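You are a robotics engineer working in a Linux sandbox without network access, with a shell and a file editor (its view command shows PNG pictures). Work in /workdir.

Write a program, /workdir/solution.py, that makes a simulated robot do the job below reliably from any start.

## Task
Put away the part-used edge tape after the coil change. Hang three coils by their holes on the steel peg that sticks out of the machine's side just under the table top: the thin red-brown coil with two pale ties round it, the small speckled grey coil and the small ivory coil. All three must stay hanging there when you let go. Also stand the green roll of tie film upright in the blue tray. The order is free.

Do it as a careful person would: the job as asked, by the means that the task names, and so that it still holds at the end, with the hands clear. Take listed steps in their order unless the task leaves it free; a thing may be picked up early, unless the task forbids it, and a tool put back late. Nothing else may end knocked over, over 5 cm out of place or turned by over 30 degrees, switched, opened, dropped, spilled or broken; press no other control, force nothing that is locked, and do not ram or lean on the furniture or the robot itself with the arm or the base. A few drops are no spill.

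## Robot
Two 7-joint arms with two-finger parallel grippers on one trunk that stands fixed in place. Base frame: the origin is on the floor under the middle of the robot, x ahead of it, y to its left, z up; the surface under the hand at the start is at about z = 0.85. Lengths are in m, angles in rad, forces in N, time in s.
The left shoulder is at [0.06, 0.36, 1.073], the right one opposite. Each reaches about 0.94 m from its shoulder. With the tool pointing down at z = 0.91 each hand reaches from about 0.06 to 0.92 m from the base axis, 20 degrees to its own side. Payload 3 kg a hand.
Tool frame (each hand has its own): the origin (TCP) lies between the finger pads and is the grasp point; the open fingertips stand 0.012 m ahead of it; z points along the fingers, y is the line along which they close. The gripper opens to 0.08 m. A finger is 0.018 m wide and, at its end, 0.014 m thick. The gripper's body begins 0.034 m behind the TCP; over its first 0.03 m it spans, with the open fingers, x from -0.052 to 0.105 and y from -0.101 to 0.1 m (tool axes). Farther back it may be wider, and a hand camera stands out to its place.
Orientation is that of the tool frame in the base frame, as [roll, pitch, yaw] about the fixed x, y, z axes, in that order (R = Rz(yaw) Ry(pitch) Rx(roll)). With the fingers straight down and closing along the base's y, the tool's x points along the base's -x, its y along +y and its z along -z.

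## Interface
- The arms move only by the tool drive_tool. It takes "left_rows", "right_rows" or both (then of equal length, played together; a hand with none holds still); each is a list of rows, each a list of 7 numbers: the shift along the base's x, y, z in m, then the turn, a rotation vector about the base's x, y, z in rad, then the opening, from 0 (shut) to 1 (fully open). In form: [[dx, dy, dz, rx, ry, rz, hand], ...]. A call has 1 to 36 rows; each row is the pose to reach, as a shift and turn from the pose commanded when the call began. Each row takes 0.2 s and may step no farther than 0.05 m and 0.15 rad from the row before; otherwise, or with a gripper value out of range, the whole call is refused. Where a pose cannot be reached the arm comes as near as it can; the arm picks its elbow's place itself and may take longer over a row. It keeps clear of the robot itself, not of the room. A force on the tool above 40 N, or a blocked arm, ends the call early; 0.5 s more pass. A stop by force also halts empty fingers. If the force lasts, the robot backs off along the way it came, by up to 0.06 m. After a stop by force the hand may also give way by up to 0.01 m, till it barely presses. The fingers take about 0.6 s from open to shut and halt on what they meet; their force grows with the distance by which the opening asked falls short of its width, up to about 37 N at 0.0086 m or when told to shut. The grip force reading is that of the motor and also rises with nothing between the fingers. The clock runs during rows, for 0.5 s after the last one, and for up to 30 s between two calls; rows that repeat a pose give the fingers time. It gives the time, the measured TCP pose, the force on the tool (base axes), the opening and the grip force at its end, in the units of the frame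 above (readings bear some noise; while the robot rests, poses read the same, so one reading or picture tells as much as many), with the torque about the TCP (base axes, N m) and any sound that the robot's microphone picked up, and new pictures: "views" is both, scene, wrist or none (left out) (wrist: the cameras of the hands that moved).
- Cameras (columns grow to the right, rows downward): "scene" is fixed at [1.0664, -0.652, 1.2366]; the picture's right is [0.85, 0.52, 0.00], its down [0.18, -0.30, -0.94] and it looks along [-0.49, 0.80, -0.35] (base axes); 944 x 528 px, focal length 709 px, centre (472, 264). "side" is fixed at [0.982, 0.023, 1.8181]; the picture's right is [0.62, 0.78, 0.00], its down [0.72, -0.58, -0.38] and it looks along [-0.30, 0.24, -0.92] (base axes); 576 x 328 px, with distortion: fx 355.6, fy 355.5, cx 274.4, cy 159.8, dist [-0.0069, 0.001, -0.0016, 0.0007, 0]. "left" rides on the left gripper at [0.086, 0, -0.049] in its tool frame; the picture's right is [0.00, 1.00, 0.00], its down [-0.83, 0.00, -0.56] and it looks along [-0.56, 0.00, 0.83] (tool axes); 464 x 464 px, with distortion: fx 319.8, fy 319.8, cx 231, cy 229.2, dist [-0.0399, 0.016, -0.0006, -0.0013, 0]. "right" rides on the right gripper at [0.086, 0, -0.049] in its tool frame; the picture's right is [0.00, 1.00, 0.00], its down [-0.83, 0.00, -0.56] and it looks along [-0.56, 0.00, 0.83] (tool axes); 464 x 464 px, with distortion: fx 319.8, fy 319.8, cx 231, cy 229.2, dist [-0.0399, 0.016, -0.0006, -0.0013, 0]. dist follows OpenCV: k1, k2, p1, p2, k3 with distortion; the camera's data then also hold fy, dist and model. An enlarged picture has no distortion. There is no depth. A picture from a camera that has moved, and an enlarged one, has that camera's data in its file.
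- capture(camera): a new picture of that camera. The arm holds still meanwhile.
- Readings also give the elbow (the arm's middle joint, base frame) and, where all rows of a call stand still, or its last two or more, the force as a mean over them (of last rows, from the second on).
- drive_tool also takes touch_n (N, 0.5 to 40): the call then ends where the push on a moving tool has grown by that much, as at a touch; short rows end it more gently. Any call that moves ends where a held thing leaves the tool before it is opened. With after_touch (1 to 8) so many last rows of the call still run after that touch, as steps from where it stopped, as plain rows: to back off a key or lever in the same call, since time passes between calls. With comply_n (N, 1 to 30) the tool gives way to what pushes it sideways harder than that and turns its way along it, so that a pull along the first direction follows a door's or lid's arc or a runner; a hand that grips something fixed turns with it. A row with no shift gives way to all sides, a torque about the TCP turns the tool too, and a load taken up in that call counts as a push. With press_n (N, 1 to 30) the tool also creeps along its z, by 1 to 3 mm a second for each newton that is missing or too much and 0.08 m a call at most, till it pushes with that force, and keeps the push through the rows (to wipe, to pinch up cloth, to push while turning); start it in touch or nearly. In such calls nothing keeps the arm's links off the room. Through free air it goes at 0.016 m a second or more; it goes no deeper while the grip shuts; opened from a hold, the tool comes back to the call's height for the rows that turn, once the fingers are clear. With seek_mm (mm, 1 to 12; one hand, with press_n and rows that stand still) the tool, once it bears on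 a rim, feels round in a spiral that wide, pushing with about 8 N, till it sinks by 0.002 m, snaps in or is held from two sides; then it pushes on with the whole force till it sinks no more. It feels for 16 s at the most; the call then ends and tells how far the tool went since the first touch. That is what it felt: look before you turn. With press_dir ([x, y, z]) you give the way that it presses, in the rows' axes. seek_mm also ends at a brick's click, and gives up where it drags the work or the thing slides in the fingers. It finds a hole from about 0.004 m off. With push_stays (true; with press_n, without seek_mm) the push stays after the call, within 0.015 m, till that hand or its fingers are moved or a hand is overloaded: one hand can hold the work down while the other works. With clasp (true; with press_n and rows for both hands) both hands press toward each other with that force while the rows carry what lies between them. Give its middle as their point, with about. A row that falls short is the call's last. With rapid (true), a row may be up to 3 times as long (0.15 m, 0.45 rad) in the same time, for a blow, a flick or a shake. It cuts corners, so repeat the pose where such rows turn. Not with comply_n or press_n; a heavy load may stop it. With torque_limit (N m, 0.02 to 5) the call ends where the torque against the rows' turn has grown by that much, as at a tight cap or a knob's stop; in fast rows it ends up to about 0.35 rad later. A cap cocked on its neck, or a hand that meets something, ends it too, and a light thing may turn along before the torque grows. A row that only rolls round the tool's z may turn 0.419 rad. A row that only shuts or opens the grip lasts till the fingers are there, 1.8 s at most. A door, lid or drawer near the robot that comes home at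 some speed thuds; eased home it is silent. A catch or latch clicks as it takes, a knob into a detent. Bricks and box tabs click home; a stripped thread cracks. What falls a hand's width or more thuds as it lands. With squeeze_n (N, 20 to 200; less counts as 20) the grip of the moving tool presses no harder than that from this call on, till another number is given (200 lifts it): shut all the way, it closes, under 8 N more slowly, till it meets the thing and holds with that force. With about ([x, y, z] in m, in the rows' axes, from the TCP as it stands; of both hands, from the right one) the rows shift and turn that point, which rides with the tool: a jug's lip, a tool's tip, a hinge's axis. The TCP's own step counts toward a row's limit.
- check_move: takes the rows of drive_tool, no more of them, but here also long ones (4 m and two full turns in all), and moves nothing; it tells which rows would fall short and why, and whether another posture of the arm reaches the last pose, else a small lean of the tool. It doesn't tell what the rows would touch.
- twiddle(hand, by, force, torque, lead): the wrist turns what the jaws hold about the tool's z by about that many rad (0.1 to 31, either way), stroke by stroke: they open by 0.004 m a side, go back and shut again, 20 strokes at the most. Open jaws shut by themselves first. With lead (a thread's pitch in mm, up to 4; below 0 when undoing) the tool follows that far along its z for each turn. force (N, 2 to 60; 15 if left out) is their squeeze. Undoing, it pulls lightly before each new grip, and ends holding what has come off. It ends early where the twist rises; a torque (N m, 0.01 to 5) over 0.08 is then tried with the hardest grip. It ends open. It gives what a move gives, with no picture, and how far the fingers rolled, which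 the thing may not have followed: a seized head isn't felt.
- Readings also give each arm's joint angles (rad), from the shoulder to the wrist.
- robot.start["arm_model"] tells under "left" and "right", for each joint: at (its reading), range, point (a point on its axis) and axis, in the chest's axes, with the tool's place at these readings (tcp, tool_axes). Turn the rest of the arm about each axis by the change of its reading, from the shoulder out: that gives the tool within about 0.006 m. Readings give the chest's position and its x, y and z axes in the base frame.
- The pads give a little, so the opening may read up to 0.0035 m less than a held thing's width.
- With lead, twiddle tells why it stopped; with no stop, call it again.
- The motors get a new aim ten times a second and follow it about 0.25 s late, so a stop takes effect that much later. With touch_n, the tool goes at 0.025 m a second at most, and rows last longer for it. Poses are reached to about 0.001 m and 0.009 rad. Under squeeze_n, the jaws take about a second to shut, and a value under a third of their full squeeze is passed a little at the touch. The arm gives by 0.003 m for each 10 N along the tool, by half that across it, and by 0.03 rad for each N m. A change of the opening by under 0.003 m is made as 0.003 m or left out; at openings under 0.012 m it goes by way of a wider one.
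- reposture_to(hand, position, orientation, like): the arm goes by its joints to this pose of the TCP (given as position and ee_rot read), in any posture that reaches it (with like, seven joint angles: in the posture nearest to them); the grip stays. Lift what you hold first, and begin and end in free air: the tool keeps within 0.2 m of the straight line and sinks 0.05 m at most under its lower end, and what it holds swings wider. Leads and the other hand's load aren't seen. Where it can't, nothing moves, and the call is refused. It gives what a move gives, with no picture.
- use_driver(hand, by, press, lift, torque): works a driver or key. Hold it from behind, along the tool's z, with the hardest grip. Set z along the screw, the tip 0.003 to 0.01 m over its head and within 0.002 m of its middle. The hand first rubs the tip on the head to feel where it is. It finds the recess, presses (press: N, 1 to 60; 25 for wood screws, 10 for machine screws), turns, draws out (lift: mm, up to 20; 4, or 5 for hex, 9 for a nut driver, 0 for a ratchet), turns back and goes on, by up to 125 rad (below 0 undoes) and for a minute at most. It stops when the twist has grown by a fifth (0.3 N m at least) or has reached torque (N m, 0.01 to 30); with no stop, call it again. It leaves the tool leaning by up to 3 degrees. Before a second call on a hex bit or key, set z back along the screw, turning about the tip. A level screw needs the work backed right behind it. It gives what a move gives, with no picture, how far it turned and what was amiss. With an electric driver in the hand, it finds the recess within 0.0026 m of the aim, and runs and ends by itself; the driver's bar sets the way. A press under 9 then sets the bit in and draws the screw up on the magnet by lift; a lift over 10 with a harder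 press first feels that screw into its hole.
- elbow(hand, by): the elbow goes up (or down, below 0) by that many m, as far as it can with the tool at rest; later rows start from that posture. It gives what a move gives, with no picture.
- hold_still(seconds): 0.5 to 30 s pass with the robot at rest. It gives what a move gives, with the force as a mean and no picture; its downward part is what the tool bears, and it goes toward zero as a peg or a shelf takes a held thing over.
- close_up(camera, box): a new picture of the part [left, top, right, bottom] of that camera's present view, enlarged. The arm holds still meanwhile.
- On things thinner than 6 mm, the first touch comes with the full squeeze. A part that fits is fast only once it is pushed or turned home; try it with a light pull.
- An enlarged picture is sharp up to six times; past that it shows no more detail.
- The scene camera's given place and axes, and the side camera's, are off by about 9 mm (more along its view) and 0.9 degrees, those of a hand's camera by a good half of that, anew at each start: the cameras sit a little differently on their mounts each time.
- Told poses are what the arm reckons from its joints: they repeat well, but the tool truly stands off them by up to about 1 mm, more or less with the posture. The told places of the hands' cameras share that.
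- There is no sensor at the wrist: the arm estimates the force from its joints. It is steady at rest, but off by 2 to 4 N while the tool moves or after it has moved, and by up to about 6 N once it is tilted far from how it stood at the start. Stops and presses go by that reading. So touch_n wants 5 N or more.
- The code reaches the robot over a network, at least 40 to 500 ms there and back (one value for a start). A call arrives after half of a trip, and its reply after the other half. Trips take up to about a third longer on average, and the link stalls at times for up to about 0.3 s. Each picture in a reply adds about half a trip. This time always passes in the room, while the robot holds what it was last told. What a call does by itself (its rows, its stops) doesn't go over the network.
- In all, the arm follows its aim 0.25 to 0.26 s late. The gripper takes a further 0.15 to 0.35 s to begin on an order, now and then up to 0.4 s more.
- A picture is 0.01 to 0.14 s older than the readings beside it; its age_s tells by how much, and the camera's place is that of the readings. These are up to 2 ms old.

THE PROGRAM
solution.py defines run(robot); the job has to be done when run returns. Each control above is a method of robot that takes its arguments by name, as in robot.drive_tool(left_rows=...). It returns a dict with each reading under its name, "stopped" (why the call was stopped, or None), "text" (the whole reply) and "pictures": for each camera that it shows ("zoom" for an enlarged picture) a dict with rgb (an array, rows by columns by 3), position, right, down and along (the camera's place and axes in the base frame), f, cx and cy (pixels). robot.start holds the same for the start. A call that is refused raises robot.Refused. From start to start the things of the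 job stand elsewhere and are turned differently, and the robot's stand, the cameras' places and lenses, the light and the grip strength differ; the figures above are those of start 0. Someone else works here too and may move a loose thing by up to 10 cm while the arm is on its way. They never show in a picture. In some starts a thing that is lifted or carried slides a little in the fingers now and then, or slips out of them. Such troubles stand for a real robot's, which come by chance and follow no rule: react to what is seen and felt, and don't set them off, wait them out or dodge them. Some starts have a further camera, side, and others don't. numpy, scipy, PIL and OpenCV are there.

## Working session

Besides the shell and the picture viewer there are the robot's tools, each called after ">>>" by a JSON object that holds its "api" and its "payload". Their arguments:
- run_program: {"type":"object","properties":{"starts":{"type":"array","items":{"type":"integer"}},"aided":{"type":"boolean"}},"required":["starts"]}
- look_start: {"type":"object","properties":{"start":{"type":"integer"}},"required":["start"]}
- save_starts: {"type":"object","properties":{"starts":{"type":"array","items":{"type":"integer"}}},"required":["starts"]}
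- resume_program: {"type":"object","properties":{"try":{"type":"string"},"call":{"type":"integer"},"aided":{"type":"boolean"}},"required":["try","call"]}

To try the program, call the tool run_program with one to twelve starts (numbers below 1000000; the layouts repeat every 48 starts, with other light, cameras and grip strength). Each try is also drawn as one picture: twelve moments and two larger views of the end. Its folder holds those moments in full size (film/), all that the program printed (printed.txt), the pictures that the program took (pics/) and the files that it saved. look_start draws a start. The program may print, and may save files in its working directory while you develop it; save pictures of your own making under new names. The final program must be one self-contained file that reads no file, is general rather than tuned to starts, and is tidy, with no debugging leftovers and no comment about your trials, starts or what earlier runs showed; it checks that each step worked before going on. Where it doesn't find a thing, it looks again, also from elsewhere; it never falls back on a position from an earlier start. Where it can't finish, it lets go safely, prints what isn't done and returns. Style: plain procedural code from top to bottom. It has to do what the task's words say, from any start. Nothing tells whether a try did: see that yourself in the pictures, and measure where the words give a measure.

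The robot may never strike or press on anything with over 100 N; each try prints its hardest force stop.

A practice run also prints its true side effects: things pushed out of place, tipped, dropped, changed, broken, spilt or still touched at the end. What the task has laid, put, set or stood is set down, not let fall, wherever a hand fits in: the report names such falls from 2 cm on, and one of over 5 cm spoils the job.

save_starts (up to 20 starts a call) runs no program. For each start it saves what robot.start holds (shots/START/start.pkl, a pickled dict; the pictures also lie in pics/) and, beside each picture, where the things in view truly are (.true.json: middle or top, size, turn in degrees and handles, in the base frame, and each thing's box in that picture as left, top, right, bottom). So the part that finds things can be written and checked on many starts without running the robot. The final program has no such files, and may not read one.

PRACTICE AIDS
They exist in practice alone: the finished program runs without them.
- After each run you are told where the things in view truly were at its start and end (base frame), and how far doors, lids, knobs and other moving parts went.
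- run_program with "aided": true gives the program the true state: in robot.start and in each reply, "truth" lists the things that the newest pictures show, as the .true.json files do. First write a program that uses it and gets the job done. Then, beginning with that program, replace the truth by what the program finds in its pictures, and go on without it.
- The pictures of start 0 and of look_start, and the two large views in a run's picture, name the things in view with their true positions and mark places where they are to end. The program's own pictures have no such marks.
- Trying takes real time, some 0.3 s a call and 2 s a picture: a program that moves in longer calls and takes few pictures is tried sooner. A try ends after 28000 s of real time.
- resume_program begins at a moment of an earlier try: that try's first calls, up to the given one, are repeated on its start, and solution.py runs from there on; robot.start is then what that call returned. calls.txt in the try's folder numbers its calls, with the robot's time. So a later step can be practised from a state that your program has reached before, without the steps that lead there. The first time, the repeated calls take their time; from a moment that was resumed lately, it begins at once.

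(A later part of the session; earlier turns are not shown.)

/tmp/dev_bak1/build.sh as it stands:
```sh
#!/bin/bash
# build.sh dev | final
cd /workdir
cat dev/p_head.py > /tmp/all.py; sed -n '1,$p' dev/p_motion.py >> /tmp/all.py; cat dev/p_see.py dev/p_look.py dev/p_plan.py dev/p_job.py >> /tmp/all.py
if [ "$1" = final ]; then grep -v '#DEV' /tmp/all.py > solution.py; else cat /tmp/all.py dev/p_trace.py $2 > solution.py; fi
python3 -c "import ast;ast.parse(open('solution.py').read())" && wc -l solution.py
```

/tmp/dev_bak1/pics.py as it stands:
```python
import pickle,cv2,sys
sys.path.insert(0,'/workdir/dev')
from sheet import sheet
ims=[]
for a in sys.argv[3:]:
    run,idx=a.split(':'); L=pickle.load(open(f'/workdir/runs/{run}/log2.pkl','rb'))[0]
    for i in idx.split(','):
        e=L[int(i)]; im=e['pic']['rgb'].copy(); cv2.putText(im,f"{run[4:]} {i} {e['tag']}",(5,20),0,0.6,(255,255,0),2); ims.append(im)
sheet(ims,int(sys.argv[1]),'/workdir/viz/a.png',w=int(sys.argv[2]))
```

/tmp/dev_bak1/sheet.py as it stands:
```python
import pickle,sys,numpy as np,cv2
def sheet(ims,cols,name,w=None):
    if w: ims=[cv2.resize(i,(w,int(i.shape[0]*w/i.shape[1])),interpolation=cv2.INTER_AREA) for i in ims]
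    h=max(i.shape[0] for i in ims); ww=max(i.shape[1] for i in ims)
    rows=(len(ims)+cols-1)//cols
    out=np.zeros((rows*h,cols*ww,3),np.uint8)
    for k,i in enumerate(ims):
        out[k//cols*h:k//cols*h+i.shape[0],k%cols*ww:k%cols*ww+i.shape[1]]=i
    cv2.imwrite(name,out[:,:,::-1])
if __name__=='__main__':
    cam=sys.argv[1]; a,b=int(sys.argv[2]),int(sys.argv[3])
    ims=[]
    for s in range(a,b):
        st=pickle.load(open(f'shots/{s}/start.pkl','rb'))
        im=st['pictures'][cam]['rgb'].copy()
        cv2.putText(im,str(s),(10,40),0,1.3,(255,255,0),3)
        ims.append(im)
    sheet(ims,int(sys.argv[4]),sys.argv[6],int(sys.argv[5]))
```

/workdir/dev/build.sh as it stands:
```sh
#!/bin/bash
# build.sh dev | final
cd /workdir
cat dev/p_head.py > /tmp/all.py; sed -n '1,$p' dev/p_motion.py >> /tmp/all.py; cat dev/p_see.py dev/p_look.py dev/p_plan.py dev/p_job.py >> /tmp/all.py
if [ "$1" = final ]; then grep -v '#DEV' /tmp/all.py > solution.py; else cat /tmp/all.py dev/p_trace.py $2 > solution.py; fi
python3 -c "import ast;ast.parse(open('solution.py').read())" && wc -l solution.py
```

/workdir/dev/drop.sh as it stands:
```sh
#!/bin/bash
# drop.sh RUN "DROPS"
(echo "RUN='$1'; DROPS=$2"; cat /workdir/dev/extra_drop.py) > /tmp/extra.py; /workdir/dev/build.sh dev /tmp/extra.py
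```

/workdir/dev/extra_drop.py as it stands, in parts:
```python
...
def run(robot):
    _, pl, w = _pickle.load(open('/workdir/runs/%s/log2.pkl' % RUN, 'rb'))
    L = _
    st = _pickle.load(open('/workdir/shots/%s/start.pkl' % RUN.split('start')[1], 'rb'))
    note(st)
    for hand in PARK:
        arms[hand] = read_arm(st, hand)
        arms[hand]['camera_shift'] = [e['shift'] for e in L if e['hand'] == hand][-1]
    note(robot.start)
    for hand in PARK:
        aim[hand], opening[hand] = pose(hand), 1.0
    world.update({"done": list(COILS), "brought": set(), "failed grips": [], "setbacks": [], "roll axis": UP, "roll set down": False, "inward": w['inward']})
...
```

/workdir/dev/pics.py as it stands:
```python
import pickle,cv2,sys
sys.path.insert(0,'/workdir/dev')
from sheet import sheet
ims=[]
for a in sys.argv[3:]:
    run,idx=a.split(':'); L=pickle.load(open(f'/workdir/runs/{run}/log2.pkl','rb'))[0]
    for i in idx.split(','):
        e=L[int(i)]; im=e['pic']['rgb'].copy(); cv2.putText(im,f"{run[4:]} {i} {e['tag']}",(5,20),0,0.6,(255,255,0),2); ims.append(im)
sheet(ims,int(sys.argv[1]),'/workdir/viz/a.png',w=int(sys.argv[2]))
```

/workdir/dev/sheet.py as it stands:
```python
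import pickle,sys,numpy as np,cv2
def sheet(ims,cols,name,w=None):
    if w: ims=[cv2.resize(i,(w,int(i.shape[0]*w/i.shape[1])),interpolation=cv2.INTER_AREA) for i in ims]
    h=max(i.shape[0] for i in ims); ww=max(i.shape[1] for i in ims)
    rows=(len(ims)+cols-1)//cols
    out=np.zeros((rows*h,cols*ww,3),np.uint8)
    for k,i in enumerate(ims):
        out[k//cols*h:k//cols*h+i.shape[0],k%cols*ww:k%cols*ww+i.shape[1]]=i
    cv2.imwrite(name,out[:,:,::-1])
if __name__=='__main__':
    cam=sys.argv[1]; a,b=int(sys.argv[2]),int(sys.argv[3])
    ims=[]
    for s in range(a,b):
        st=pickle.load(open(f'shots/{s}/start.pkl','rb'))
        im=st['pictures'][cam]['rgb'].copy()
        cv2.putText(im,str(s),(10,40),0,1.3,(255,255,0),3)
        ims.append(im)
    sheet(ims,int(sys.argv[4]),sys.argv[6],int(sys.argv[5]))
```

>>> {"api": "resume_program", "payload": {"try": "013_start14", "call": 115, "aided": true}}

```text
start 14: the program ran to its end; ended at 428 s after 63 calls; force stops 0; side effects: tie film was dropped, not set down; green tie film roll was let fall 6 cm into its place; picture: runs/017_start14/film.png
truly, at the start (base frame, m): red-brown tape coil middle [0.536, 0.122, 0.861], turned -45.0 degrees; coil peg top [0.578, -0.2, 0.757], turned -45.0 degrees; small grey tape coil middle [0.762, -0.124, 0.859], turned 139.0 degrees; small ivory tape coil middle [0.856, 0.149, 0.866], turned -135.0 degrees; green tie film roll middle [0.966, 0.239, 0.886], turned 127.0 degrees; offcut tray top [0.788, 0.316, 0.854], turned -137.0 degrees; tape offcut middle [0.773, 0.319, 0.854], turned -137.0 degrees; tape offcut middle [0.764, 0.346, 0.854], turned -137.0 degrees; blue offcut tray middle [0.788, 0.316, 0.872], turned -137.0 degrees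; tape offcut middle [0.797, 0.305, 0.854], turned -137.0 degrees; tape offcut middle [0.806, 0.279, 0.854], turned -137.0 degrees
truly, at the end (base frame, m): red-brown tape coil middle [0.583, -0.195, 0.658], turned 111.0 degrees; coil peg top [0.578, -0.2, 0.757], turned -45.0 degrees; small grey tape coil middle [0.603, -0.175, 0.679], turned -52.0 degrees; small ivory tape coil middle [0.56, -0.219, 0.692], turned -55.0 degrees; green tie film roll middle [0.791, 0.315, 0.891], turned 119.0 degrees; offcut tray top [0.791, 0.313, 0.854], turned -136.0 degrees; lid middle [0.848, 0.509, 0.974], turned 135.0 degrees; blue offcut tray middle [0.791, 0.313, 0.872], turned -136.0 degrees; tape offcut middle [0.776, 0.32, 0.854], turned -134.0 degrees; tape offcut middle [0.765, 0.346, 0.854], turned -138.0 degrees; tape offcut middle [0.809, 0.306, 0.854], turned -134.0 degrees; tape offcut middle [0.816, 0.276, 0.854], turned -137.0 degrees; glue pellet jar middle [0.848, 0.509, 0.914], turned 135.0 degrees
DROP 0.8 0
setback in stand_roll roll: dropped on purpose 2
DROP 1.0 0.7
setback in stand_roll roll: dropped on purpose 1
DROP 0.7 -0.3
setback in stand_roll roll: dropped on purpose 0
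done ['red', 'grey', 'ivory', 'roll']
t 428, 11 pictures
```

```bash
cd /workdir && cut -c1-200 runs/017_start14/trace.txt | grep -v "look>travel\|park\|rise\|SEE jar\|SEE cup"
```

```text
PIC 0 survey right
SEE tray tray 0.795 0.326 0.850 0.21 err 7 10 -4
  l t308 look>set_fingers p 0.400 0.360 1.297 e 0.2/0.004 q -0.00 -0.63 0.00 2.08 0.00 1.69 -0.00 F -0 3 -0 w 0.0799 g0  
PIC 1 survey left
SEE tray tray 0.795 0.310 0.850 0.33 err 7 -6 -4
SEE roll roll 0.970 0.228 0.886 0.14 err 4 -11 0
PIC 2 locate_roll left
SEE tray tray 0.788 0.318 0.850 0.08 err -0 2 -4
SEE roll roll 0.967 0.238 0.886 0.08 err 1 -1 0
SEE core core 10.866 0.00 
SEE plan roll -0.010 0.000 0.027 35.000 0.075 0.083 0.006 0.006 0.000 1.000 1.000 0.01 
  l t317 approach>travel p 0.872 0.260 1.060 e 0.6/0.004 q -0.03 0.62 0.18 1.42 0.14 0.53 -3.55 F 1 4 -1 w 0.0799 g0  
  l t319 stand_roll>approach p 0.931 0.253 0.973 e 0.8/0.004 q -0.03 0.98 0.23 1.04 0.01 0.56 -3.50 F -1 2 0 w 0.0799 g0  
PIC 3 approach left
SEE roll roll 0.965 0.235 0.886 0.04 err -1 -4 0
SEE core core 11.152 0.00 
  l t324 take>feel p 0.956 0.239 0.913 e 0.9/0.002 q 0.04 1.30 0.22 0.60 -0.02 0.67 -3.49 F -1 3 -0 w 0.0799 g0  
  l t326 take>set_fingers p 0.956 0.239 0.913 e 0.7/0.003 q 0.04 1.30 0.22 0.60 -0.02 0.67 -3.49 F -1 3 -0 w 0.0583 g23  
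  l t327 carry_across>carry_to p 0.955 0.239 0.928 e 0.3/0.005 q 0.03 1.25 0.22 0.65 -0.02 0.67 -3.48 F -1 2 -3 w 0.0583 g23  
  l t328 carry_across>carry_to p 0.882 0.276 0.930 e 0.5/0.003 q -0.22 0.87 0.40 1.42 -0.18 0.33 -3.42 F -1 5 -3 w 0.0583 g23  
  l t330 carry_across>carry_to p 0.881 0.276 0.991 e 0.7/0.003 q -0.25 0.78 0.43 1.41 -0.18 0.43 -3.41 F -1 3 -3 w 0.0583 g23  
  l t332 carry_across>carry_to p 0.800 0.312 0.992 e 1.0/0.003 q -0.55 0.58 0.65 1.83 -0.28 0.27 -3.37 F 0 3 -3 w 0.0581 g23  
DROP 0.8 0
  l t333 dropping>set_fingers p 0.800 0.312 0.992 e 0.6/0.003 q -0.55 0.58 0.65 1.83 -0.28 0.28 -3.37 F 1 3 -2 w 0.0799 g0  
setback in stand_roll roll: dropped on purpose 2
  l t334 recover>set_fingers p 0.800 0.312 0.992 e 0.5/0.003 q -0.55 0.58 0.65 1.83 -0.28 0.28 -3.37 F 1 3 -2 w 0.0799 g0  
PIC 4 locate_roll left
SEE tray tray 0.787 0.318 0.850 0.11 err -1 2 -4
SEE roll roll 0.808 0.312 0.891 0.09 err -0 2 0
SEE core core 11.089 0.00 
SEE plan roll 0.000 0.000 0.021 0.000 0.015 0.000 0.006 0.001 0.000 1.000 1.000 0.01 
  l t344 approach>travel p 0.779 0.314 1.060 e 0.3/0.002 q 0.09 0.57 -0.04 1.28 0.02 1.29 -0.60 F -0 3 -1 w 0.0799 g0  
  l t346 stand_roll>approach p 0.808 0.312 0.982 e 0.3/0.003 q 0.09 0.74 -0.03 1.20 0.02 1.20 -0.60 F -1 5 -2 w 0.0799 g0  
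PIC 5 approach left
SEE roll roll 0.809 0.312 0.891 0.06 err 1 2 0
SEE core core 11.063 0.00 
  l t351 take>feel p 0.809 0.312 0.912 e 0.4/0.003 q 0.08 0.81 -0.03 1.26 0.02 1.07 -0.60 F -2 5 0 w 0.0799 g0  
  l t353 take>set_fingers p 0.809 0.312 0.912 e 0.3/0.003 q 0.08 0.81 -0.03 1.26 0.02 1.07 -0.60 F -2 5 0 w 0.0600 g23  
  l t354 carry_across>carry_to p 0.809 0.312 0.926 e 0.9/0.003 q 0.08 0.79 -0.03 1.25 0.02 1.09 -0.60 F -1 4 -2 w 0.0600 g23  
  l t356 carry_across>carry_to p 0.786 0.318 0.926 e 1.0/0.003 q 0.08 0.70 -0.03 1.41 0.02 1.03 -0.61 F 0 5 -3 w 0.0600 g23  
  l t358 dropping>carry_to p 0.787 0.318 0.927 e 0.7/0.283 q 0.15 1.23 -0.12 0.45 -0.12 1.82 -0.57 F -1 6 -3 w 0.0600 g23  ['left hand out of reach, approached as far as the arm can: row 6 (row 6: the
DROP 1.0 0.7
  l t359 dropping>set_fingers p 0.787 0.318 0.927 e 0.6/0.285 q 0.15 1.22 -0.12 0.45 -0.12 1.82 -0.57 F -0 6 -2 w 0.0799 g0  
setback in stand_roll roll: dropped on purpose 1
  l t360 recover>set_fingers p 0.787 0.318 0.927 e 0.6/0.283 q 0.15 1.23 -0.12 0.45 -0.12 1.82 -0.57 F -0 6 -2 w 0.0799 g0  
PIC 6 locate_roll left
SEE tray tray 0.788 0.318 0.850 0.12 err 0 2 -4
SEE roll roll 0.769 0.336 0.891 0.09 err 0 1 0
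SEE core core 10.964 0.00 
SEE plan roll 0.000 0.000 0.021 0.000 0.075 0.000 0.003 0.001 3.000 1.000 1.000 0.00 
  l t372 approach>travel p 0.770 0.336 1.060 e 0.6/0.006 q 0.03 0.53 0.00 1.35 0.00 1.26 -0.75 F 0 4 -0 w 0.0799 g0  
  l t374 stand_roll>approach p 0.769 0.336 0.982 e 0.6/0.004 q 0.03 0.58 0.00 1.47 0.00 1.09 -0.75 F -1 2 -1 w 0.0799 g0  
PIC 7 approach left
SEE roll roll 0.774 0.335 0.891 0.22 err 5 -0 0
SEE core core 11.045 0.00 
  l t379 take>feel p 0.774 0.335 0.912 e 0.3/0.004 q 0.03 0.68 0.01 1.49 -0.00 0.97 -0.74 F 0 3 -2 w 0.0799 g0  
  l t381 take>set_fingers p 0.774 0.335 0.912 e 0.1/0.006 q 0.03 0.68 0.01 1.50 -0.00 0.97 -0.74 F -0 3 -2 w 0.0593 g23  
  l t382 carry_across>carry_to p 0.773 0.335 0.927 e 0.4/0.006 q 0.03 0.66 0.01 1.49 -0.00 0.99 -0.74 F 0 3 -4 w 0.0593 g23  
  l t384 carry_across>carry_to p 0.769 0.336 0.988 e 0.6/0.006 q 0.03 0.57 0.01 1.46 -0.00 1.10 -0.74 F 1 3 -3 w 0.0593 g23  
  l t384 carry_across>carry_to p 0.782 0.323 0.987 e 0.3/0.005 q 0.04 0.62 0.01 1.38 -0.01 1.13 -0.73 F 1 3 -2 w 0.0593 g23  
  l t386 dropping>carry_to p 0.782 0.324 0.987 e 0.8/0.005 q -0.08 0.51 0.11 1.64 0.21 0.79 -0.90 F 1 3 -2 w 0.0593 g23  
DROP 0.7 -0.3
  l t387 dropping>set_fingers p 0.782 0.324 0.987 e 1.0/0.005 q -0.08 0.51 0.11 1.64 0.21 0.79 -0.90 F 1 3 0 w 0.0799 g0  
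setback in stand_roll roll: dropped on purpose 0
  l t388 recover>set_fingers p 0.782 0.324 0.987 e 1.0/0.005 q -0.08 0.51 0.11 1.64 0.21 0.79 -0.90 F 1 3 -0 w 0.0799 g0  
PIC 8 locate_roll left
SEE tray tray 0.790 0.314 0.850 0.14 err -0 1 -4
SEE roll roll 0.812 0.301 0.891 0.16 err -0 2 0
SEE core core 10.942 0.00 
SEE plan roll 0.000 0.000 0.021 0.000 0.075 0.000 0.002 0.001 1.000 1.000 1.000 0.00 
  l t401 approach>travel p 0.778 0.303 1.060 e 0.3/0.004 q 0.10 0.57 -0.03 1.28 0.02 1.29 -0.71 F 1 4 -0 w 0.0799 g0  
  l t403 stand_roll>approach p 0.812 0.301 0.982 e 0.2/0.003 q 0.09 0.76 -0.02 1.16 0.02 1.22 -0.71 F -1 4 -1 w 0.0799 g0  
PIC 9 approach left
SEE roll roll 0.813 0.301 0.891 0.07 err 1 2 0
SEE core core 11.109 0.00 
  l t408 take>feel p 0.813 0.301 0.912 e 0.4/0.003 q 0.09 0.83 -0.02 1.23 0.01 1.08 -0.71 F 2 4 -1 w 0.0799 g0  
  l t410 take>set_fingers p 0.812 0.301 0.912 e 0.5/0.002 q 0.09 0.83 -0.02 1.23 0.01 1.08 -0.71 F 2 4 -1 w 0.0605 g23  
  l t412 carry_across>carry_to p 0.812 0.301 0.926 e 0.5/0.003 q 0.09 0.81 -0.02 1.22 0.01 1.11 -0.71 F 2 3 -4 w 0.0605 g23  
  l t413 carry_across>carry_to p 0.812 0.301 0.987 e 0.4/0.002 q 0.09 0.76 -0.02 1.16 0.01 1.23 -0.71 F -2 3 -4 w 0.0605 g23  
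  l t414 carry_across>carry_to p 0.790 0.314 0.987 e 0.3/0.002 q 0.07 0.66 -0.02 1.33 0.01 1.16 -0.73 F -1 4 -4 w 0.0605 g24  
  l t419 set_down>carry_by_feel p 0.790 0.314 0.912 e 5.8/0.002 q 0.07 0.74 -0.01 1.39 0.01 1.02 -0.73 F -1 4 0 w 0.0605 g23 stopped in row 17 (left hand): the force on the tool changed by as much as 
  l t420 let_go>set_fingers p 0.790 0.315 0.912 e 1.0/0.000 q 0.07 0.74 -0.01 1.39 0.01 1.01 -0.73 F -0 4 -0 w 0.0799 g0  
  l t422 set_down>let_go p 0.790 0.314 0.982 e 0.5/0.000 q 0.07 0.66 -0.01 1.33 0.01 1.15 -0.72 F -1 3 -2 w 0.0799 g0  
PIC 10 locate_roll left
SEE tray tray 0.790 0.315 0.850 0.11 err -1 2 -4
SEE roll roll 0.790 0.315 0.891 0.09 err -1 -0 0
SEE core core 10.876 0.00 
done ['red', 'grey', 'ivory', 'roll']
```

```bash
cd /workdir && ls runs/016_start58 runs/016_start58/film | head -40; grep -il "side effect" -r runs/016_start58 runs/012_start19 | head; grep -h "slipped" runs/01[1-6]*/printed.txt | sort | uniq -c; grep -l "stand_roll roll: it slipped" runs/*/printed.txt
```

```text
runs/016_start58:
calls.txt
film
film.png
log2.pkl
pics
printed.txt
solution.py
trace.txt

runs/016_start58/film:
00_0s.png
01_30s.png
02_62s.png
03_86s.png
04_112s.png
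05_147s.png
06_206s.png
07_259s.png
08_323s.png
09_411s.png
10_538s.png
11_657s.png
      1 setback (hang_coil ivory): it slipped out of the fingers
      1 setback (hang_coil red): it slipped out of the fingers
      1 setback (stand_roll roll): it slipped out of the fingers
      4 setback in hang_coil grey: it slipped out of the fingers
      1 setback in hang_coil ivory: it slipped out of the fingers
      6 setback in hang_coil red: it slipped out of the fingers
      4 setback in stand_roll roll: it slipped out of the fingers
runs/015_start14/printed.txt
runs/016_start55/printed.txt
runs/016_start58/printed.txt
```

```bash
cd /workdir && cut -c1-190 runs/016_start55/trace.txt | sed -n '/locate_roll/,$p' | grep -v "look>travel\|park\|rise\|SEE jar\|SEE cup" | head -60; cat runs/016_start55/printed.txt; ls -la /workdir /workdir/runs | head -40
```

```text
PIC 27 locate_roll left
SEE tray tray 0.703 0.608 0.850 0.08 err -0 -2 -4
SEE roll roll 0.824 0.665 0.886 0.12 err 1 -0 0
SEE core core 10.690 0.00 
SEE plan roll 0.000 0.000 0.021 25.000 0.060 0.027 0.002 0.001 0.000 1.000 1.000 0.00 
  l t365 approach>travel p 0.747 0.640 1.060 e 0.3/0.004 q -0.49 0.41 0.10 1.68 0.13 0.64 -3.50 F -0 -1 1 w 0.0798 g0  
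  l t366 stand_roll>approach p 0.803 0.661 0.973 e 0.6/0.002 q -0.47 0.71 0.10 1.42 0.09 0.59 -3.49 F -1 1 2 w 0.0798 g0  
PIC 28 approach left
SEE roll roll 0.823 0.664 0.886 0.06 err -0 -1 0
SEE core core 10.984 0.00 
  l t371 take>feel p 0.823 0.664 0.907 e 0.3/0.002 q -0.47 0.87 0.10 1.31 0.07 0.54 -3.48 F -1 -2 2 w 0.0798 g0  
  l t372 take>set_fingers p 0.823 0.664 0.907 e 0.2/0.002 q -0.47 0.87 0.11 1.31 0.07 0.54 -3.48 F -1 -2 2 w 0.0602 g25  
  l t373 carry_across>carry_to p 0.823 0.664 0.922 e 0.4/0.001 q -0.47 0.85 0.11 1.32 0.07 0.56 -3.48 F 0 -1 -2 w 0.0602 g25  
  l t374 carry_across>carry_to p 0.800 0.654 0.923 e 0.7/0.006 q -0.44 0.76 0.07 1.48 0.11 0.48 -3.44 F -0 0 2 w 0.0610 g0  
  l t376 carry_across>carry_to p 0.800 0.654 0.968 e 0.6/0.005 q -0.44 0.69 0.07 1.47 0.09 0.56 -3.43 F -2 1 1 w 0.0426 g0 stopped in row 3 (left hand): the held thing left the tool; the com
setback in stand_roll roll: it slipped out of the fingers
  l t378 recover>set_fingers p 0.800 0.654 0.968 e 0.3/0.000 q -0.44 0.69 0.07 1.47 0.09 0.56 -3.43 F -2 1 0 w 0.0795 g0  
PIC 29 locate_roll left
SEE tray tray 0.701 0.607 0.850 0.07 err -1 -1 -4
SEE roll roll 0.798 0.664 0.886 0.12 err 1 1 0
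SEE core core 10.787 0.00 
SEE plan roll 0.000 0.000 0.021 25.000 0.060 0.000 0.003 0.001 0.000 1.000 1.000 0.00 
  l t383 approach>travel p 0.725 0.636 1.059 e 0.9/0.004 q -0.47 0.34 0.08 1.78 0.07 0.59 -3.33 F -0 0 1 w 0.0795 g0  
  l t385 stand_roll>approach p 0.778 0.658 0.971 e 0.9/0.006 q -0.44 0.63 0.04 1.57 0.07 0.52 -3.34 F -1 0 2 w 0.0795 g0  
PIC 30 approach left
SEE roll roll 0.797 0.662 0.886 0.08 err -0 -1 0
SEE core core 11.045 0.00 
  l t389 take>feel p 0.796 0.663 0.907 e 0.5/0.002 q -0.44 0.78 0.05 1.48 0.06 0.45 -3.33 F -0 -1 1 w 0.0795 g0  
  l t391 take>set_fingers p 0.796 0.663 0.907 e 0.5/0.002 q -0.44 0.78 0.05 1.48 0.06 0.45 -3.33 F -0 -1 1 w 0.0582 g25  
  l t392 carry_across>carry_to p 0.796 0.663 0.922 e 0.5/0.004 q -0.44 0.76 0.06 1.48 0.05 0.48 -3.33 F 1 -0 -1 w 0.0582 g25  
  l t393 carry_across>carry_to p 0.798 0.664 0.967 e 0.5/0.002 q -0.45 0.70 0.06 1.46 0.04 0.56 -3.32 F -0 1 -2 w 0.0582 g25  
  l t395 carry_across>carry_to p 0.701 0.608 0.972 e 0.7/0.003 q -0.33 0.37 -0.04 1.99 0.01 0.34 -3.12 F 1 0 -1 w 0.0582 g25  
  l t399 set_down>carry_by_feel p 0.702 0.608 0.912 e 5.8/0.003 q -0.34 0.48 -0.02 2.00 0.00 0.22 -3.12 F -1 -1 2 w 0.0582 g25 stopped in row 15 (left hand): the force on the tool changed by
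  l t400 let_go>set_fingers p 0.702 0.608 0.912 e 0.5/0.000 q -0.34 0.48 -0.02 2.00 0.00 0.22 -3.12 F -1 -0 2 w 0.0801 g0  
  l t402 set_down>let_go p 0.682 0.600 0.977 e 0.8/0.000 q -0.35 0.31 -0.02 2.08 -0.01 0.32 -3.11 F -2 2 -0 w 0.0801 g0  
PIC 31 locate_roll left
SEE tray tray 0.702 0.608 0.850 0.09 err -0 -0 -4
SEE roll roll 0.704 0.609 0.891 0.25 err 2 2 0
SEE core core 10.770 0.00 
setback in hang_coil grey: it slipped out of the fingers
setback in hang_coil ivory: it slipped out of the fingers
setback in stand_roll roll: it slipped out of the fingers
t 410, 32 pictures
/workdir:
total 96
drwxr-xr-x  8 agent agent  4096 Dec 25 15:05 .
drwxr-xr-x 22 root  root   4096 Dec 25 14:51 ..
drwxr-xr-x  2 agent agent  4096 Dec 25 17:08 dev
drwxr-xr-x  2 agent agent  4096 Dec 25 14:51 pics
drwxr-xr-x 53 agent agent  4096 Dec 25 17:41 runs
drwxr-xr-x 38 agent agent  4096 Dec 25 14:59 shots
-rw-r--r--  1 agent agent 63112 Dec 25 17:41 solution.py
drwxr-xr-x  3 agent agent  4096 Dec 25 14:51 start0
drwxr-xr-x  2 agent agent  4096 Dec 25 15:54 viz

/workdir/runs:
total 212
drwxr-xr-x 53 agent agent 4096 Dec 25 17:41 .
drwxr-xr-x  8 agent agent 4096 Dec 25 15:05 ..
drwxr-xr-x  4 agent agent 4096 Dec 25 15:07 003_start0
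drwxr-xr-x  4 agent agent 4096 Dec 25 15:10 004_start0
drwxr-xr-x  4 agent agent 4096 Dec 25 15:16 005_start17
drwxr-xr-x  4 agent agent 4096 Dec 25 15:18 006_start17
drwxr-xr-x  4 agent agent 4096 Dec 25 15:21 007_start1
drwxr-xr-x  4 agent agent 4096 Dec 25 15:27 008_start1
drwxr-xr-x  4 agent agent 4096 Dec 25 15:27 008_start7
drwxr-xr-x  4 agent agent 4096 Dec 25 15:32 009_start0
drwxr-xr-x  4 agent agent 4096 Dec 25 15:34 009_start10
drwxr-xr-x  4 agent agent 4096 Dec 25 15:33 009_start11
drwxr-xr-x  4 agent agent 4096 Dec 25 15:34 009_start12
drwxr-xr-x  4 agent agent 4096 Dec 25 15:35 009_start13
drwxr-xr-x  4 agent agent 4096 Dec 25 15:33 009_start2
drwxr-xr-x  4 agent agent 4096 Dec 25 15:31 009_start3
drwxr-xr-x  4 agent agent 4096 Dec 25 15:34 009_start4
drwxr-xr-x  4 agent agent 4096 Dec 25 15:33 009_start5
drwxr-xr-x  4 agent agent 4096 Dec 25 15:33 009_start6
drwxr-xr-x  4 agent agent 4096 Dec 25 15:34 009_start8
drwxr-xr-x  4 agent agent 4096 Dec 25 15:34 009_start9
drwxr-xr-x  4 agent agent 4096 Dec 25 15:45 010_start3
drwxr-xr-x  4 agent agent 4096 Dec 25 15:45 010_start51
drwxr-xr-x  4 agent agent 4096 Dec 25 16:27 011_start0
drwxr-xr-x  4 agent agent 4096 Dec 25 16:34 012_start1
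drwxr-xr-x  4 agent agent 4096 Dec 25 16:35 012_start11
```

```bash
cd /workdir && awk '{print substr($0,1,110)}' runs/016_start58/calls.txt | grep -n -E " 36[0-9](\.| )| 37[0-2](\.| )" | head -20; head -3 runs/016_start58/calls.txt | cut -c1-200; ls shots | tr '\n' ' '; sed -i "s/RUN.split('start')\[1\]/(int(RUN.split('start')[1]) % 48)/" dev/extra_drop.py; dev/drop.sh 016_start58 "[]"
```

```text
161:161 360.5 s drive_tool
162:162 361.9 s drive_tool
163:163 363.1 s drive_tool
164:164 365.8 s drive_tool
165:165 367.4 s drive_tool
166:166 368.8 s drive_tool
167:167 371.0 s reposture_to
168:168 371.0 s capture
1 1.6 s reposture_to
2 3.5 s reposture_to
3 3.5 s capture
0 1 10 11 12 13 14 15 16 17 18 19 2 20 21 22 23 24 25 26 27 28 29 3 30 31 32 33 34 35 4 5 6 7 8 9 1384 solution.py
```

>>> {"api": "resume_program", "payload": {"try": "016_start58", "call": 166, "aided": true}}

```text
start 58: the program ran to its end; ended at 503 s after 63 calls; force stops 0; side effects: tie film tipped; tie film was dropped, not set down; green tie film roll was let fall 6 cm into its place; picture: runs/018_start58/film.png
truly, at the start (base frame, m): red-brown tape coil middle [0.478, 0.3, 0.861], turned -56.0 degrees; coil peg top [0.542, -0.023, 0.757], turned -45.0 degrees; small grey tape coil middle [0.694, 0.115, 0.859], turned 149.0 degrees; small ivory tape coil middle [0.793, 0.362, 0.866], turned 51.0 degrees; green tie film roll middle [0.878, 0.564, 0.886], turned -17.0 degrees; offcut tray top [0.698, 0.521, 0.854], turned -129.0 degrees; tape offcut middle [0.67, 0.547, 0.854], turned -129.0 degrees; tape offcut middle [0.682, 0.522, 0.854], turned -129.0 degrees; blue offcut tray middle [0.698, 0.521, 0.872], turned -129.0 degrees; tape offcut middle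 [0.708, 0.512, 0.854], turned -129.0 degrees; tape offcut middle [0.72, 0.487, 0.854], turned -129.0 degrees; lid middle [0.813, 0.686, 0.974], turned 135.0 degrees; part label middle [0.94, -0.078, 0.868], turned -135.0 degrees
truly, at the end (base frame, m): red-brown tape coil middle [0.554, -0.012, 0.658], turned -24.0 degrees; coil peg top [0.542, -0.023, 0.757], turned -45.0 degrees; small grey tape coil middle [0.575, 0.009, 0.678], turned -51.0 degrees; small ivory tape coil middle [0.525, -0.041, 0.693], turned 127.0 degrees; green tie film roll middle [0.709, 0.578, 0.884], turned 56.0 degrees; offcut tray top [0.683, 0.533, 0.854], turned -122.0 degrees; lid middle [0.813, 0.686, 0.974], turned 135.0 degrees; blue offcut tray middle [0.683, 0.533, 0.872], turned -122.0 degrees; tape offcut middle [0.656, 0.553, 0.854], turned -126.0 degrees; tape offcut middle [0.67, 0.528, 0.854], turned -123.0 degrees; tape offcut middle [0.693, 0.51, 0.854], turned -122.0 degrees; glue pellet jar middle [0.813, 0.686, 0.914], turned 135.0 degrees; tape offcut middle [0.711, 0.495, 0.854], turned -122.0 degrees; steel measuring cup middle [0.905, 0.721, 0.89], turned -135.0 degrees; edge cleaner spray bottle middle [0.956, 0.815, 0.985], turned -135.0 degrees; edge cleaner spray bottle trigger middle [0.982, 0.841, 1.075], turned to -0.0 degrees (shut 0.0, open 20.0)
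truly, parts that move: edge cleaner spray bottle trigger turns from 0 (shut) to 20 (open) degrees: -0 at the start, -0 to -0 on the way, -0 at the end
setback in stand_roll roll: the grip failed
setback in stand_roll roll: the grip failed
setback in stand_roll roll: it isn't where and as it was thought to be
setback in stand_roll roll: the grip failed
setback in stand_roll roll: it isn't where and as it was thought to be
setback in stand_roll roll: it isn't where and as it was thought to be
setback in stand_roll roll: it isn't where and as it was thought to be
setback in stand_roll roll: it isn't where and as it was thought to be
done ['red', 'grey', 'ivory']
t 503, 18 pictures
```

```bash
cd /workdir && cut -c1-200 runs/018_start58/trace.txt | grep -v "look>travel\|park\|rise\|SEE jar\|SEE cup" | head -70; python3 dev/pics.py 3 400 018_start58:2,3,5,7,9,11
```

```text
PIC 0 survey right
PIC 1 survey left
SEE tray tray 0.687 0.534 0.850 0.38 err 5 1 -4
SEE lying roll 0.708 0.573 0.885 0.15 err 0 -4 1
PIC 2 locate_roll left
SEE tray tray 0.683 0.532 0.850 0.35 err 1 -1 -4
SEE lying roll 0.709 0.578 0.885 0.08 err 1 1 1
SEE plan roll -0.015 0.000 0.027 65.000 0.075 0.000 0.032 0.009 0.000 0.000 1.000 0.04 
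  l t392 approach>travel p 0.656 0.587 1.060 e 0.3/0.003 q -0.54 0.10 0.19 2.18 0.41 0.34 -1.41 F 4 1 2 w 0.0798 g0  
  l t393 stand_roll>approach p 0.657 0.587 0.960 e 0.6/0.002 q -0.59 0.28 0.28 2.21 0.59 0.12 -1.61 F 3 1 1 w 0.0798 g0  
PIC 3 approach left
SEE lying roll 0.714 0.575 0.885 0.22 err 6 -2 1
SEE core core 18.629 0.00 
  l t397 take>feel p 0.685 0.586 0.905 e 6.9/0.007 q -0.57 0.47 0.29 2.11 0.58 0.04 -1.61 F 4 1 2 w 0.0798 g0 stopped in row 14 (left hand): the force on the tool changed by as much as was asked; the 
  l t398 take>set_fingers p 0.685 0.586 0.905 e 0.2/0.003 q -0.57 0.47 0.29 2.11 0.58 0.03 -1.61 F 3 1 2 w 0.0798 g0  
  l t400 stand_roll>take p 0.656 0.586 0.961 e 1.1/0.004 q -0.61 0.28 0.30 2.22 0.59 0.11 -1.61 F 4 2 -0 w 0.0798 g0  
setback in stand_roll roll: the grip failed
PIC 4 locate_roll left
SEE tray tray 0.684 0.533 0.850 0.35 err 2 -0 -4
SEE lying roll 0.710 0.578 0.885 0.08 err 1 0 1
SEE plan roll -0.015 0.000 0.027 65.000 0.075 0.000 0.043 0.009 49.000 0.000 1.000 0.06 
  l t412 approach>travel p 0.658 0.587 1.060 e 0.6/0.002 q -0.55 0.10 0.19 2.17 0.41 0.34 -1.41 F 4 2 2 w 0.0798 g0  
  l t413 stand_roll>approach p 0.658 0.587 0.961 e 0.4/0.001 q -0.59 0.29 0.28 2.21 0.59 0.12 -1.61 F 3 2 3 w 0.0798 g0  
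PIC 5 approach left
SEE lying roll 0.715 0.575 0.885 0.21 err 6 -3 1
SEE core core 18.439 0.00 
  l t417 take>feel p 0.686 0.586 0.905 e 7.1/0.005 q -0.57 0.47 0.29 2.11 0.57 0.03 -1.61 F 2 2 2 w 0.0798 g0 stopped in row 14 (left hand): the force on the tool changed by as much as was asked; the 
  l t418 take>set_fingers p 0.686 0.586 0.905 e 0.4/0.002 q -0.58 0.47 0.29 2.11 0.57 0.03 -1.61 F 3 2 2 w 0.0798 g0  
  l t420 stand_roll>take p 0.657 0.588 0.961 e 0.9/0.002 q -0.61 0.29 0.30 2.21 0.58 0.11 -1.61 F 4 1 1 w 0.0798 g0  
setback in stand_roll roll: the grip failed
PIC 6 locate_roll left
SEE tray tray 0.684 0.533 0.850 0.35 err 1 0 -4
SEE lying roll 0.710 0.579 0.885 0.08 err 1 1 1
SEE plan roll -0.015 -0.004 0.014 48.376 0.075 0.000 0.042 0.019 87.000 0.000 1.000 0.06 
  l t431 approach>travel p 0.669 0.602 1.060 e 0.2/0.005 q -0.83 0.21 0.37 1.98 0.85 0.74 -2.17 F 3 -0 1 w 0.0798 g0  
  l t433 stand_roll>approach p 0.669 0.602 0.958 e 0.1/0.003 q -0.82 0.38 0.39 2.01 0.96 0.58 -2.37 F 3 1 2 w 0.0798 g0  
PIC 7 approach left
SEE lying roll 0.718 0.568 0.885 0.30 err 9 -10 1
SEE core core 17.989 0.00 
setback in stand_roll roll: it isn't where and as it was thought to be
PIC 8 locate_roll left
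SEE tray tray 0.684 0.532 0.850 0.34 err 1 -1 -4
SEE lying roll 0.710 0.578 0.885 0.08 err 1 0 1
SEE plan roll -0.015 0.000 0.027 65.000 0.075 0.000 0.051 0.009 60.000 0.000 1.000 0.06 
  l t444 approach>travel p 0.658 0.588 1.060 e 0.7/0.002 q -0.56 0.10 0.20 2.17 0.42 0.34 -1.43 F 3 2 2 w 0.0798 g0  
  l t446 stand_roll>approach p 0.657 0.588 0.960 e 0.6/0.001 q -0.61 0.29 0.29 2.21 0.60 0.12 -1.63 F 4 2 2 w 0.0798 g0  
PIC 9 approach left
SEE lying roll 0.716 0.574 0.885 0.22 err 7 -4 1
SEE core core 18.216 0.00 
  l t450 take>feel p 0.687 0.586 0.905 e 7.4/0.004 q -0.58 0.47 0.30 2.10 0.58 0.04 -1.63 F 3 1 2 w 0.0798 g0 stopped in row 15 (left hand): the force on the tool changed by as much as was asked; the 
  l t451 take>set_fingers p 0.687 0.586 0.905 e 0.1/0.001 q -0.58 0.47 0.30 2.10 0.58 0.04 -1.63 F 3 1 2 w 0.0798 g0  
  l t452 stand_roll>take p 0.657 0.588 0.961 e 0.5/0.001 q -0.62 0.29 0.30 2.21 0.59 0.12 -1.62 F 3 1 -0 w 0.0798 g0  
setback in stand_roll roll: the grip failed
PIC 10 locate_roll left
SEE tray tray 0.685 0.533 0.850 0.35 err 2 -0 -4
SEE lying roll 0.711 0.579 0.885 0.08 err 2 1 1
SEE plan roll -0.015 -0.004 0.014 48.376 0.075 0.000 0.043 0.019 70.000 0.000 1.000 0.07 
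  l t464 approach>travel p 0.669 0.602 1.060 e 0.4/0.003 q -0.84 0.21 0.38 1.98 0.85 0.73 -2.16 F 3 2 2 w 0.0798 g0  
  l t465 stand_roll>approach p 0.669 0.602 0.957 e 0.7/0.003 q -0.83 0.38 0.40 2.01 0.96 0.57 -2.36 F 3 1 2 w 0.0798 g0  
PIC 11 approach left
SEE lying roll 0.719 0.567 0.885 0.30 err 10 -11 1
SEE core core 18.260 0.00 
setback in stand_roll roll: it isn't where and as it was thought to be
PIC 12 locate_roll left
SEE tray tray 0.684 0.533 0.850 0.35 err 1 -0 -4
SEE lying roll 0.711 0.579 0.885 0.08 err 2 1 1
SEE plan roll -0.015 -0.004 0.014 48.376 0.075 0.000 0.042 0.019 62.000 0.000 1.000 0.06 
  l t476 approach>travel p 0.669 0.603 1.060 e 0.6/0.002 q -0.82 0.21 0.37 1.98 0.85 0.73 -2.16 F 2 -1 2 w 0.0798 g0  
  l t477 stand_roll>approach p 0.669 0.602 0.958 e 0.7/0.002 q -0.82 0.38 0.39 2.02 0.96 0.57 -2.36 F 4 0 2 w 0.0798 g0  
PIC 13 approach left
```

View /workdir/viz/a.png

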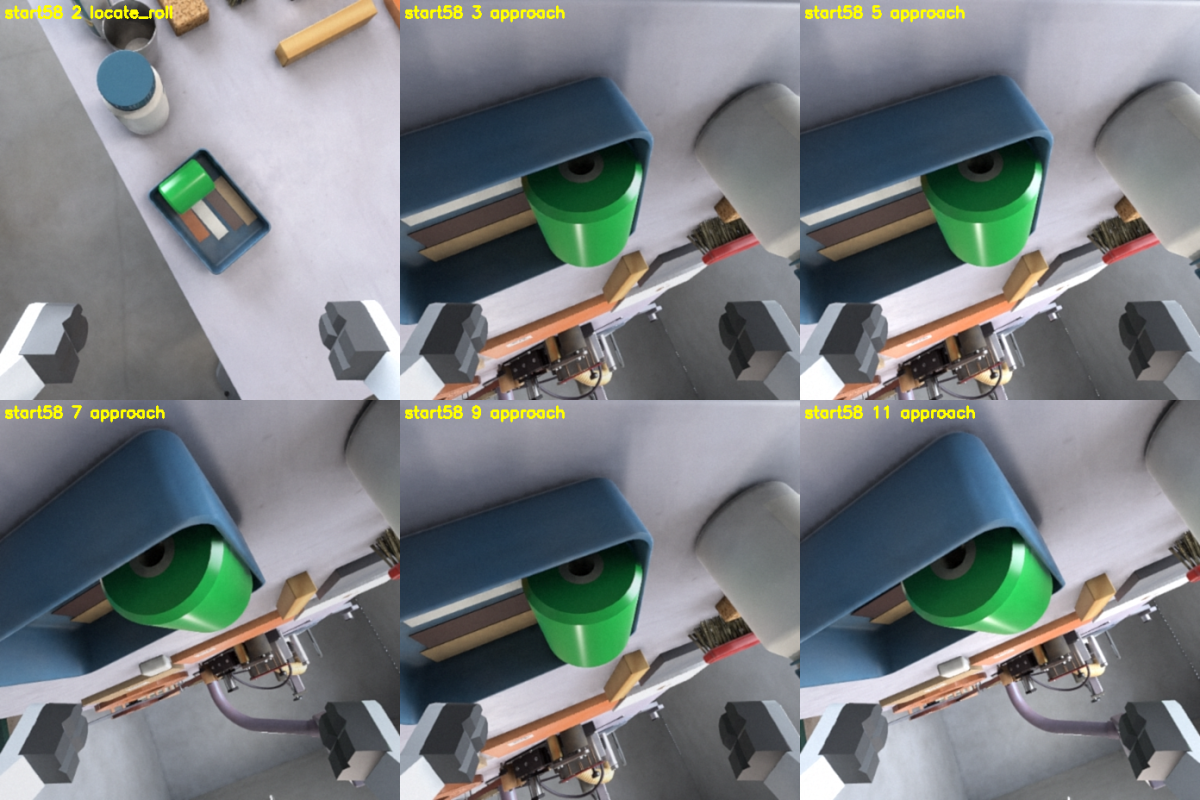

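```bash
cd /workdir && for r in 014_start14 015_start14; do tail -1 runs/$r/calls.txt; wc -l < runs/$r/calls.txt; cat runs/$r/printed.txt; done; grep -E "DROP|set_down>let_go|SEE (lying|roll)|slipped|left the tool" runs/015_start14/trace.txt | cut -c1-120; printf 'def run(robot):\n    robot.hold_still(seconds=0.5)\n' > solution.py
```

```text
189 481.5 s capture
189
DROP 1 0.7
setback in stand_roll roll: dropped on purpose 0
setback in stand_roll roll: it isn't where and as it was thought to be
done ['red', 'grey', 'ivory', 'roll']
t 481, 13 pictures
235 580.7 s capture
235
DROP 0 0
setback in stand_roll roll: dropped on purpose 3
DROP 0.3 0
setback in stand_roll roll: dropped on purpose 2
setback in stand_roll roll: it isn't where and as it was thought to be
setback in stand_roll roll: it slipped out of the fingers
DROP 0.6 0
setback in stand_roll roll: dropped on purpose 1
DROP 0.8 0.3
setback in stand_roll roll: dropped on purpose 0
done ['red', 'grey', 'ivory', 'roll']
t 580, 21 pictures
SEE roll roll 0.970 0.229 0.886 0.15 err 4 -10 0
SEE roll roll 0.967 0.239 0.886 0.10 err 1 -0 0
SEE roll roll 0.965 0.236 0.886 0.08 err -1 -3 0
DROP 0 0
SEE roll roll 0.891 0.275 0.886 0.14 err -0 1 0
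SEE roll roll 0.889 0.270 0.886 0.08 err -2 -4 0
DROP 0.3 0
SEE lying roll 0.957 0.253 0.880 0.06 err 1 -0 1
SEE lying roll 0.954 0.255 0.880 0.03 err -2 2 1
SEE lying roll 0.957 0.254 0.880 0.07 err 1 1 1
SEE lying roll 0.954 0.255 0.880 0.03 err -2 2 1
  l t404 carry_across>carry_to p 0.936 0.259 0.922 e 12.5/0.014 q 0.10 1.17 0.02 0.74 0.04 0.78 -0.14 F -2 4 4 w 0.0000 
setback in stand_roll roll: it slipped out of the fingers
SEE lying roll 0.962 0.256 0.880 0.08 err 2 -0 1
SEE lying roll 0.959 0.257 0.880 0.05 err -1 1 1
  l t451 set_down>let_go p 0.654 0.149 0.962 e 0.7/0.000 q -0.47 0.57 0.82 1.80 0.02 1.02 -1.78 F -1 3 -1 w 0.0797 g0  
SEE lying roll 0.636 0.109 0.880 0.07 err -2 1 1
SEE lying roll 0.640 0.106 0.880 0.03 err 2 -2 1
  l t487 set_down>let_go p 0.605 0.125 0.965 e 0.9/0.000 q 0.49 0.19 -0.10 2.46 -0.07 -0.22 0.08 F -1 2 -2 w 0.0799 g0  
SEE roll roll 0.634 0.114 0.886 0.11 err -2 1 0
SEE roll roll 0.636 0.116 0.886 0.04 err 0 3 0
DROP 0.6 0
SEE roll roll 0.772 0.292 0.891 0.11 err 4 2 0
SEE roll roll 0.772 0.292 0.891 0.14 err 4 2 0
DROP 0.8 0.3
SEE roll roll 0.748 0.319 0.891 0.22 err -3 0 0
SEE roll roll 0.755 0.321 0.891 0.23 err 4 2 0
  l t574 set_down>let_go p 0.784 0.316 0.989 e 0.6/0.000 q 0.07 0.64 -0.02 1.36 0.01 1.15 -0.34 F -0 4 -1 w 0.0799 g0  
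SEE roll roll 0.785 0.318 0.891 0.22 err 2 0 0
```

>>> {"api": "resume_program", "payload": {"try": "014_start14", "call": 189, "aided": true}}

```text
start 14: the program ran to its end; ended at 483 s after 1 calls; force stops 0; side effects: none; picture: runs/019_start14/film.png
truly, at the start (base frame, m): red-brown tape coil middle [0.536, 0.122, 0.861], turned -45.0 degrees; coil peg top [0.578, -0.2, 0.757], turned -45.0 degrees; small grey tape coil middle [0.762, -0.124, 0.859], turned 139.0 degrees; small ivory tape coil middle [0.856, 0.149, 0.866], turned -135.0 degrees; green tie film roll middle [0.966, 0.239, 0.886], turned 127.0 degrees; offcut tray top [0.788, 0.316, 0.854], turned -137.0 degrees; tape offcut middle [0.773, 0.319, 0.854], turned -137.0 degrees; tape offcut middle [0.764, 0.346, 0.854], turned -137.0 degrees; blue offcut tray middle [0.788, 0.316, 0.872], turned -137.0 degrees; tape offcut middle [0.797, 0.305, 0.854], turned -137.0 degrees; tape offcut middle [0.806, 0.279, 0.854], turned -137.0 degrees
truly, at the end (base frame, m): red-brown tape coil middle [0.583, -0.195, 0.658], turned 111.0 degrees; coil peg top [0.578, -0.2, 0.757], turned -45.0 degrees; small grey tape coil middle [0.603, -0.175, 0.679], turned -52.0 degrees; small ivory tape coil middle [0.56, -0.219, 0.692], turned -55.0 degrees; green tie film roll middle [0.792, 0.317, 0.891], turned -77.0 degrees; offcut tray top [0.789, 0.316, 0.854], turned -137.0 degrees; lid middle [0.848, 0.509, 0.974], turned 135.0 degrees; blue offcut tray middle [0.789, 0.316, 0.872], turned -137.0 degrees; tape offcut middle [0.766, 0.312, 0.854], turned -137.0 degrees; tape offcut middle [0.765, 0.345, 0.854], turned -137.0 degrees; tape offcut middle [0.802, 0.3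, 0.854], turned -136.0 degrees; tape offcut middle [0.812, 0.275, 0.854], turned -137.0 degrees; glue pellet jar middle [0.848, 0.509, 0.914], turned 135.0 degrees
```

```bash
cd /workdir && for d in runs/009* runs/01[0-7]*; do [ -f $d/trace.txt ] || continue; echo -n "${d#runs/}: "; awk '/set_down>carry_by_feel|set_down>/ && /carry_by_feel|feel/ {for(i=1;i<=NF;i++){if($i=="e")e=$(i+1); if($i=="w")w=$(i+1)}; if (w>0.05) {split(e,a,"/"); printf "%s ", a[1]}}' $d/trace.txt; echo; done | awk 'NF>1' | tr '\n' ';'; echo; grep -h "SEE thread" runs/01[1-6]*/trace.txt | awk '{print $3, $6*1000}' | sort | awk '{a[$1]=a[$1]" "$2} END{for(k in a) print k, a[k]}'
```

```text
011_start0: 6.4 ;012_start1: 6.3 5.8 ;012_start11: 6.4 ;012_start19: 8.2 6.5 ;012_start21: 6.3 ;012_start26: 6.1 ;012_start3: 6.3 6.5 ;012_start32: 5.7 ;012_start35: 5.9 ;012_start5: 6.8 ;013_start1: 6.4 6.6 ;013_start13: 18.5 18.5 6.5 ;013_start14: 6.1 ;013_start19: 6.3 ;014_start14: 6.6 10.0 9.4 6.5 ;015_start14: 7.5 6.3 6.0 ;016_start50: 6.5 ;016_start52: 6.5 ;016_start54: 5.7 ;016_start55: 5.8 ;016_start56: 6.6 ;016_start57: 5.7 ;016_start58: 23.1 23.0 11.2 11.2 26.7 26.6 31.8 31.0 12.1 13.7 13.5 10.2 9.9 ;016_start60: 5.8 ;016_start63: 5.8 ;016_start65: 7.4 ;016_start66: 6.0 ;017_start14: 5.8 ;
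red  -1 -1 -1 -2 -3 -3 -6 -6 -8 1 10 11 12 12 13 14 15 15 17 18 2 21 23 29 3 6 8 8 9
grey  -1 -3 -3 -3 -4 -4 -8 0 0 0 0 0 1 2 3 4 4 4 6 6 6 6 7 7 8 9
ivory  -1 -1 -1 -1 -1 -1 -2 0 0 1 2 2 3 4 4 4 5 6 6 6 7 8 8 8 8 8 8
```

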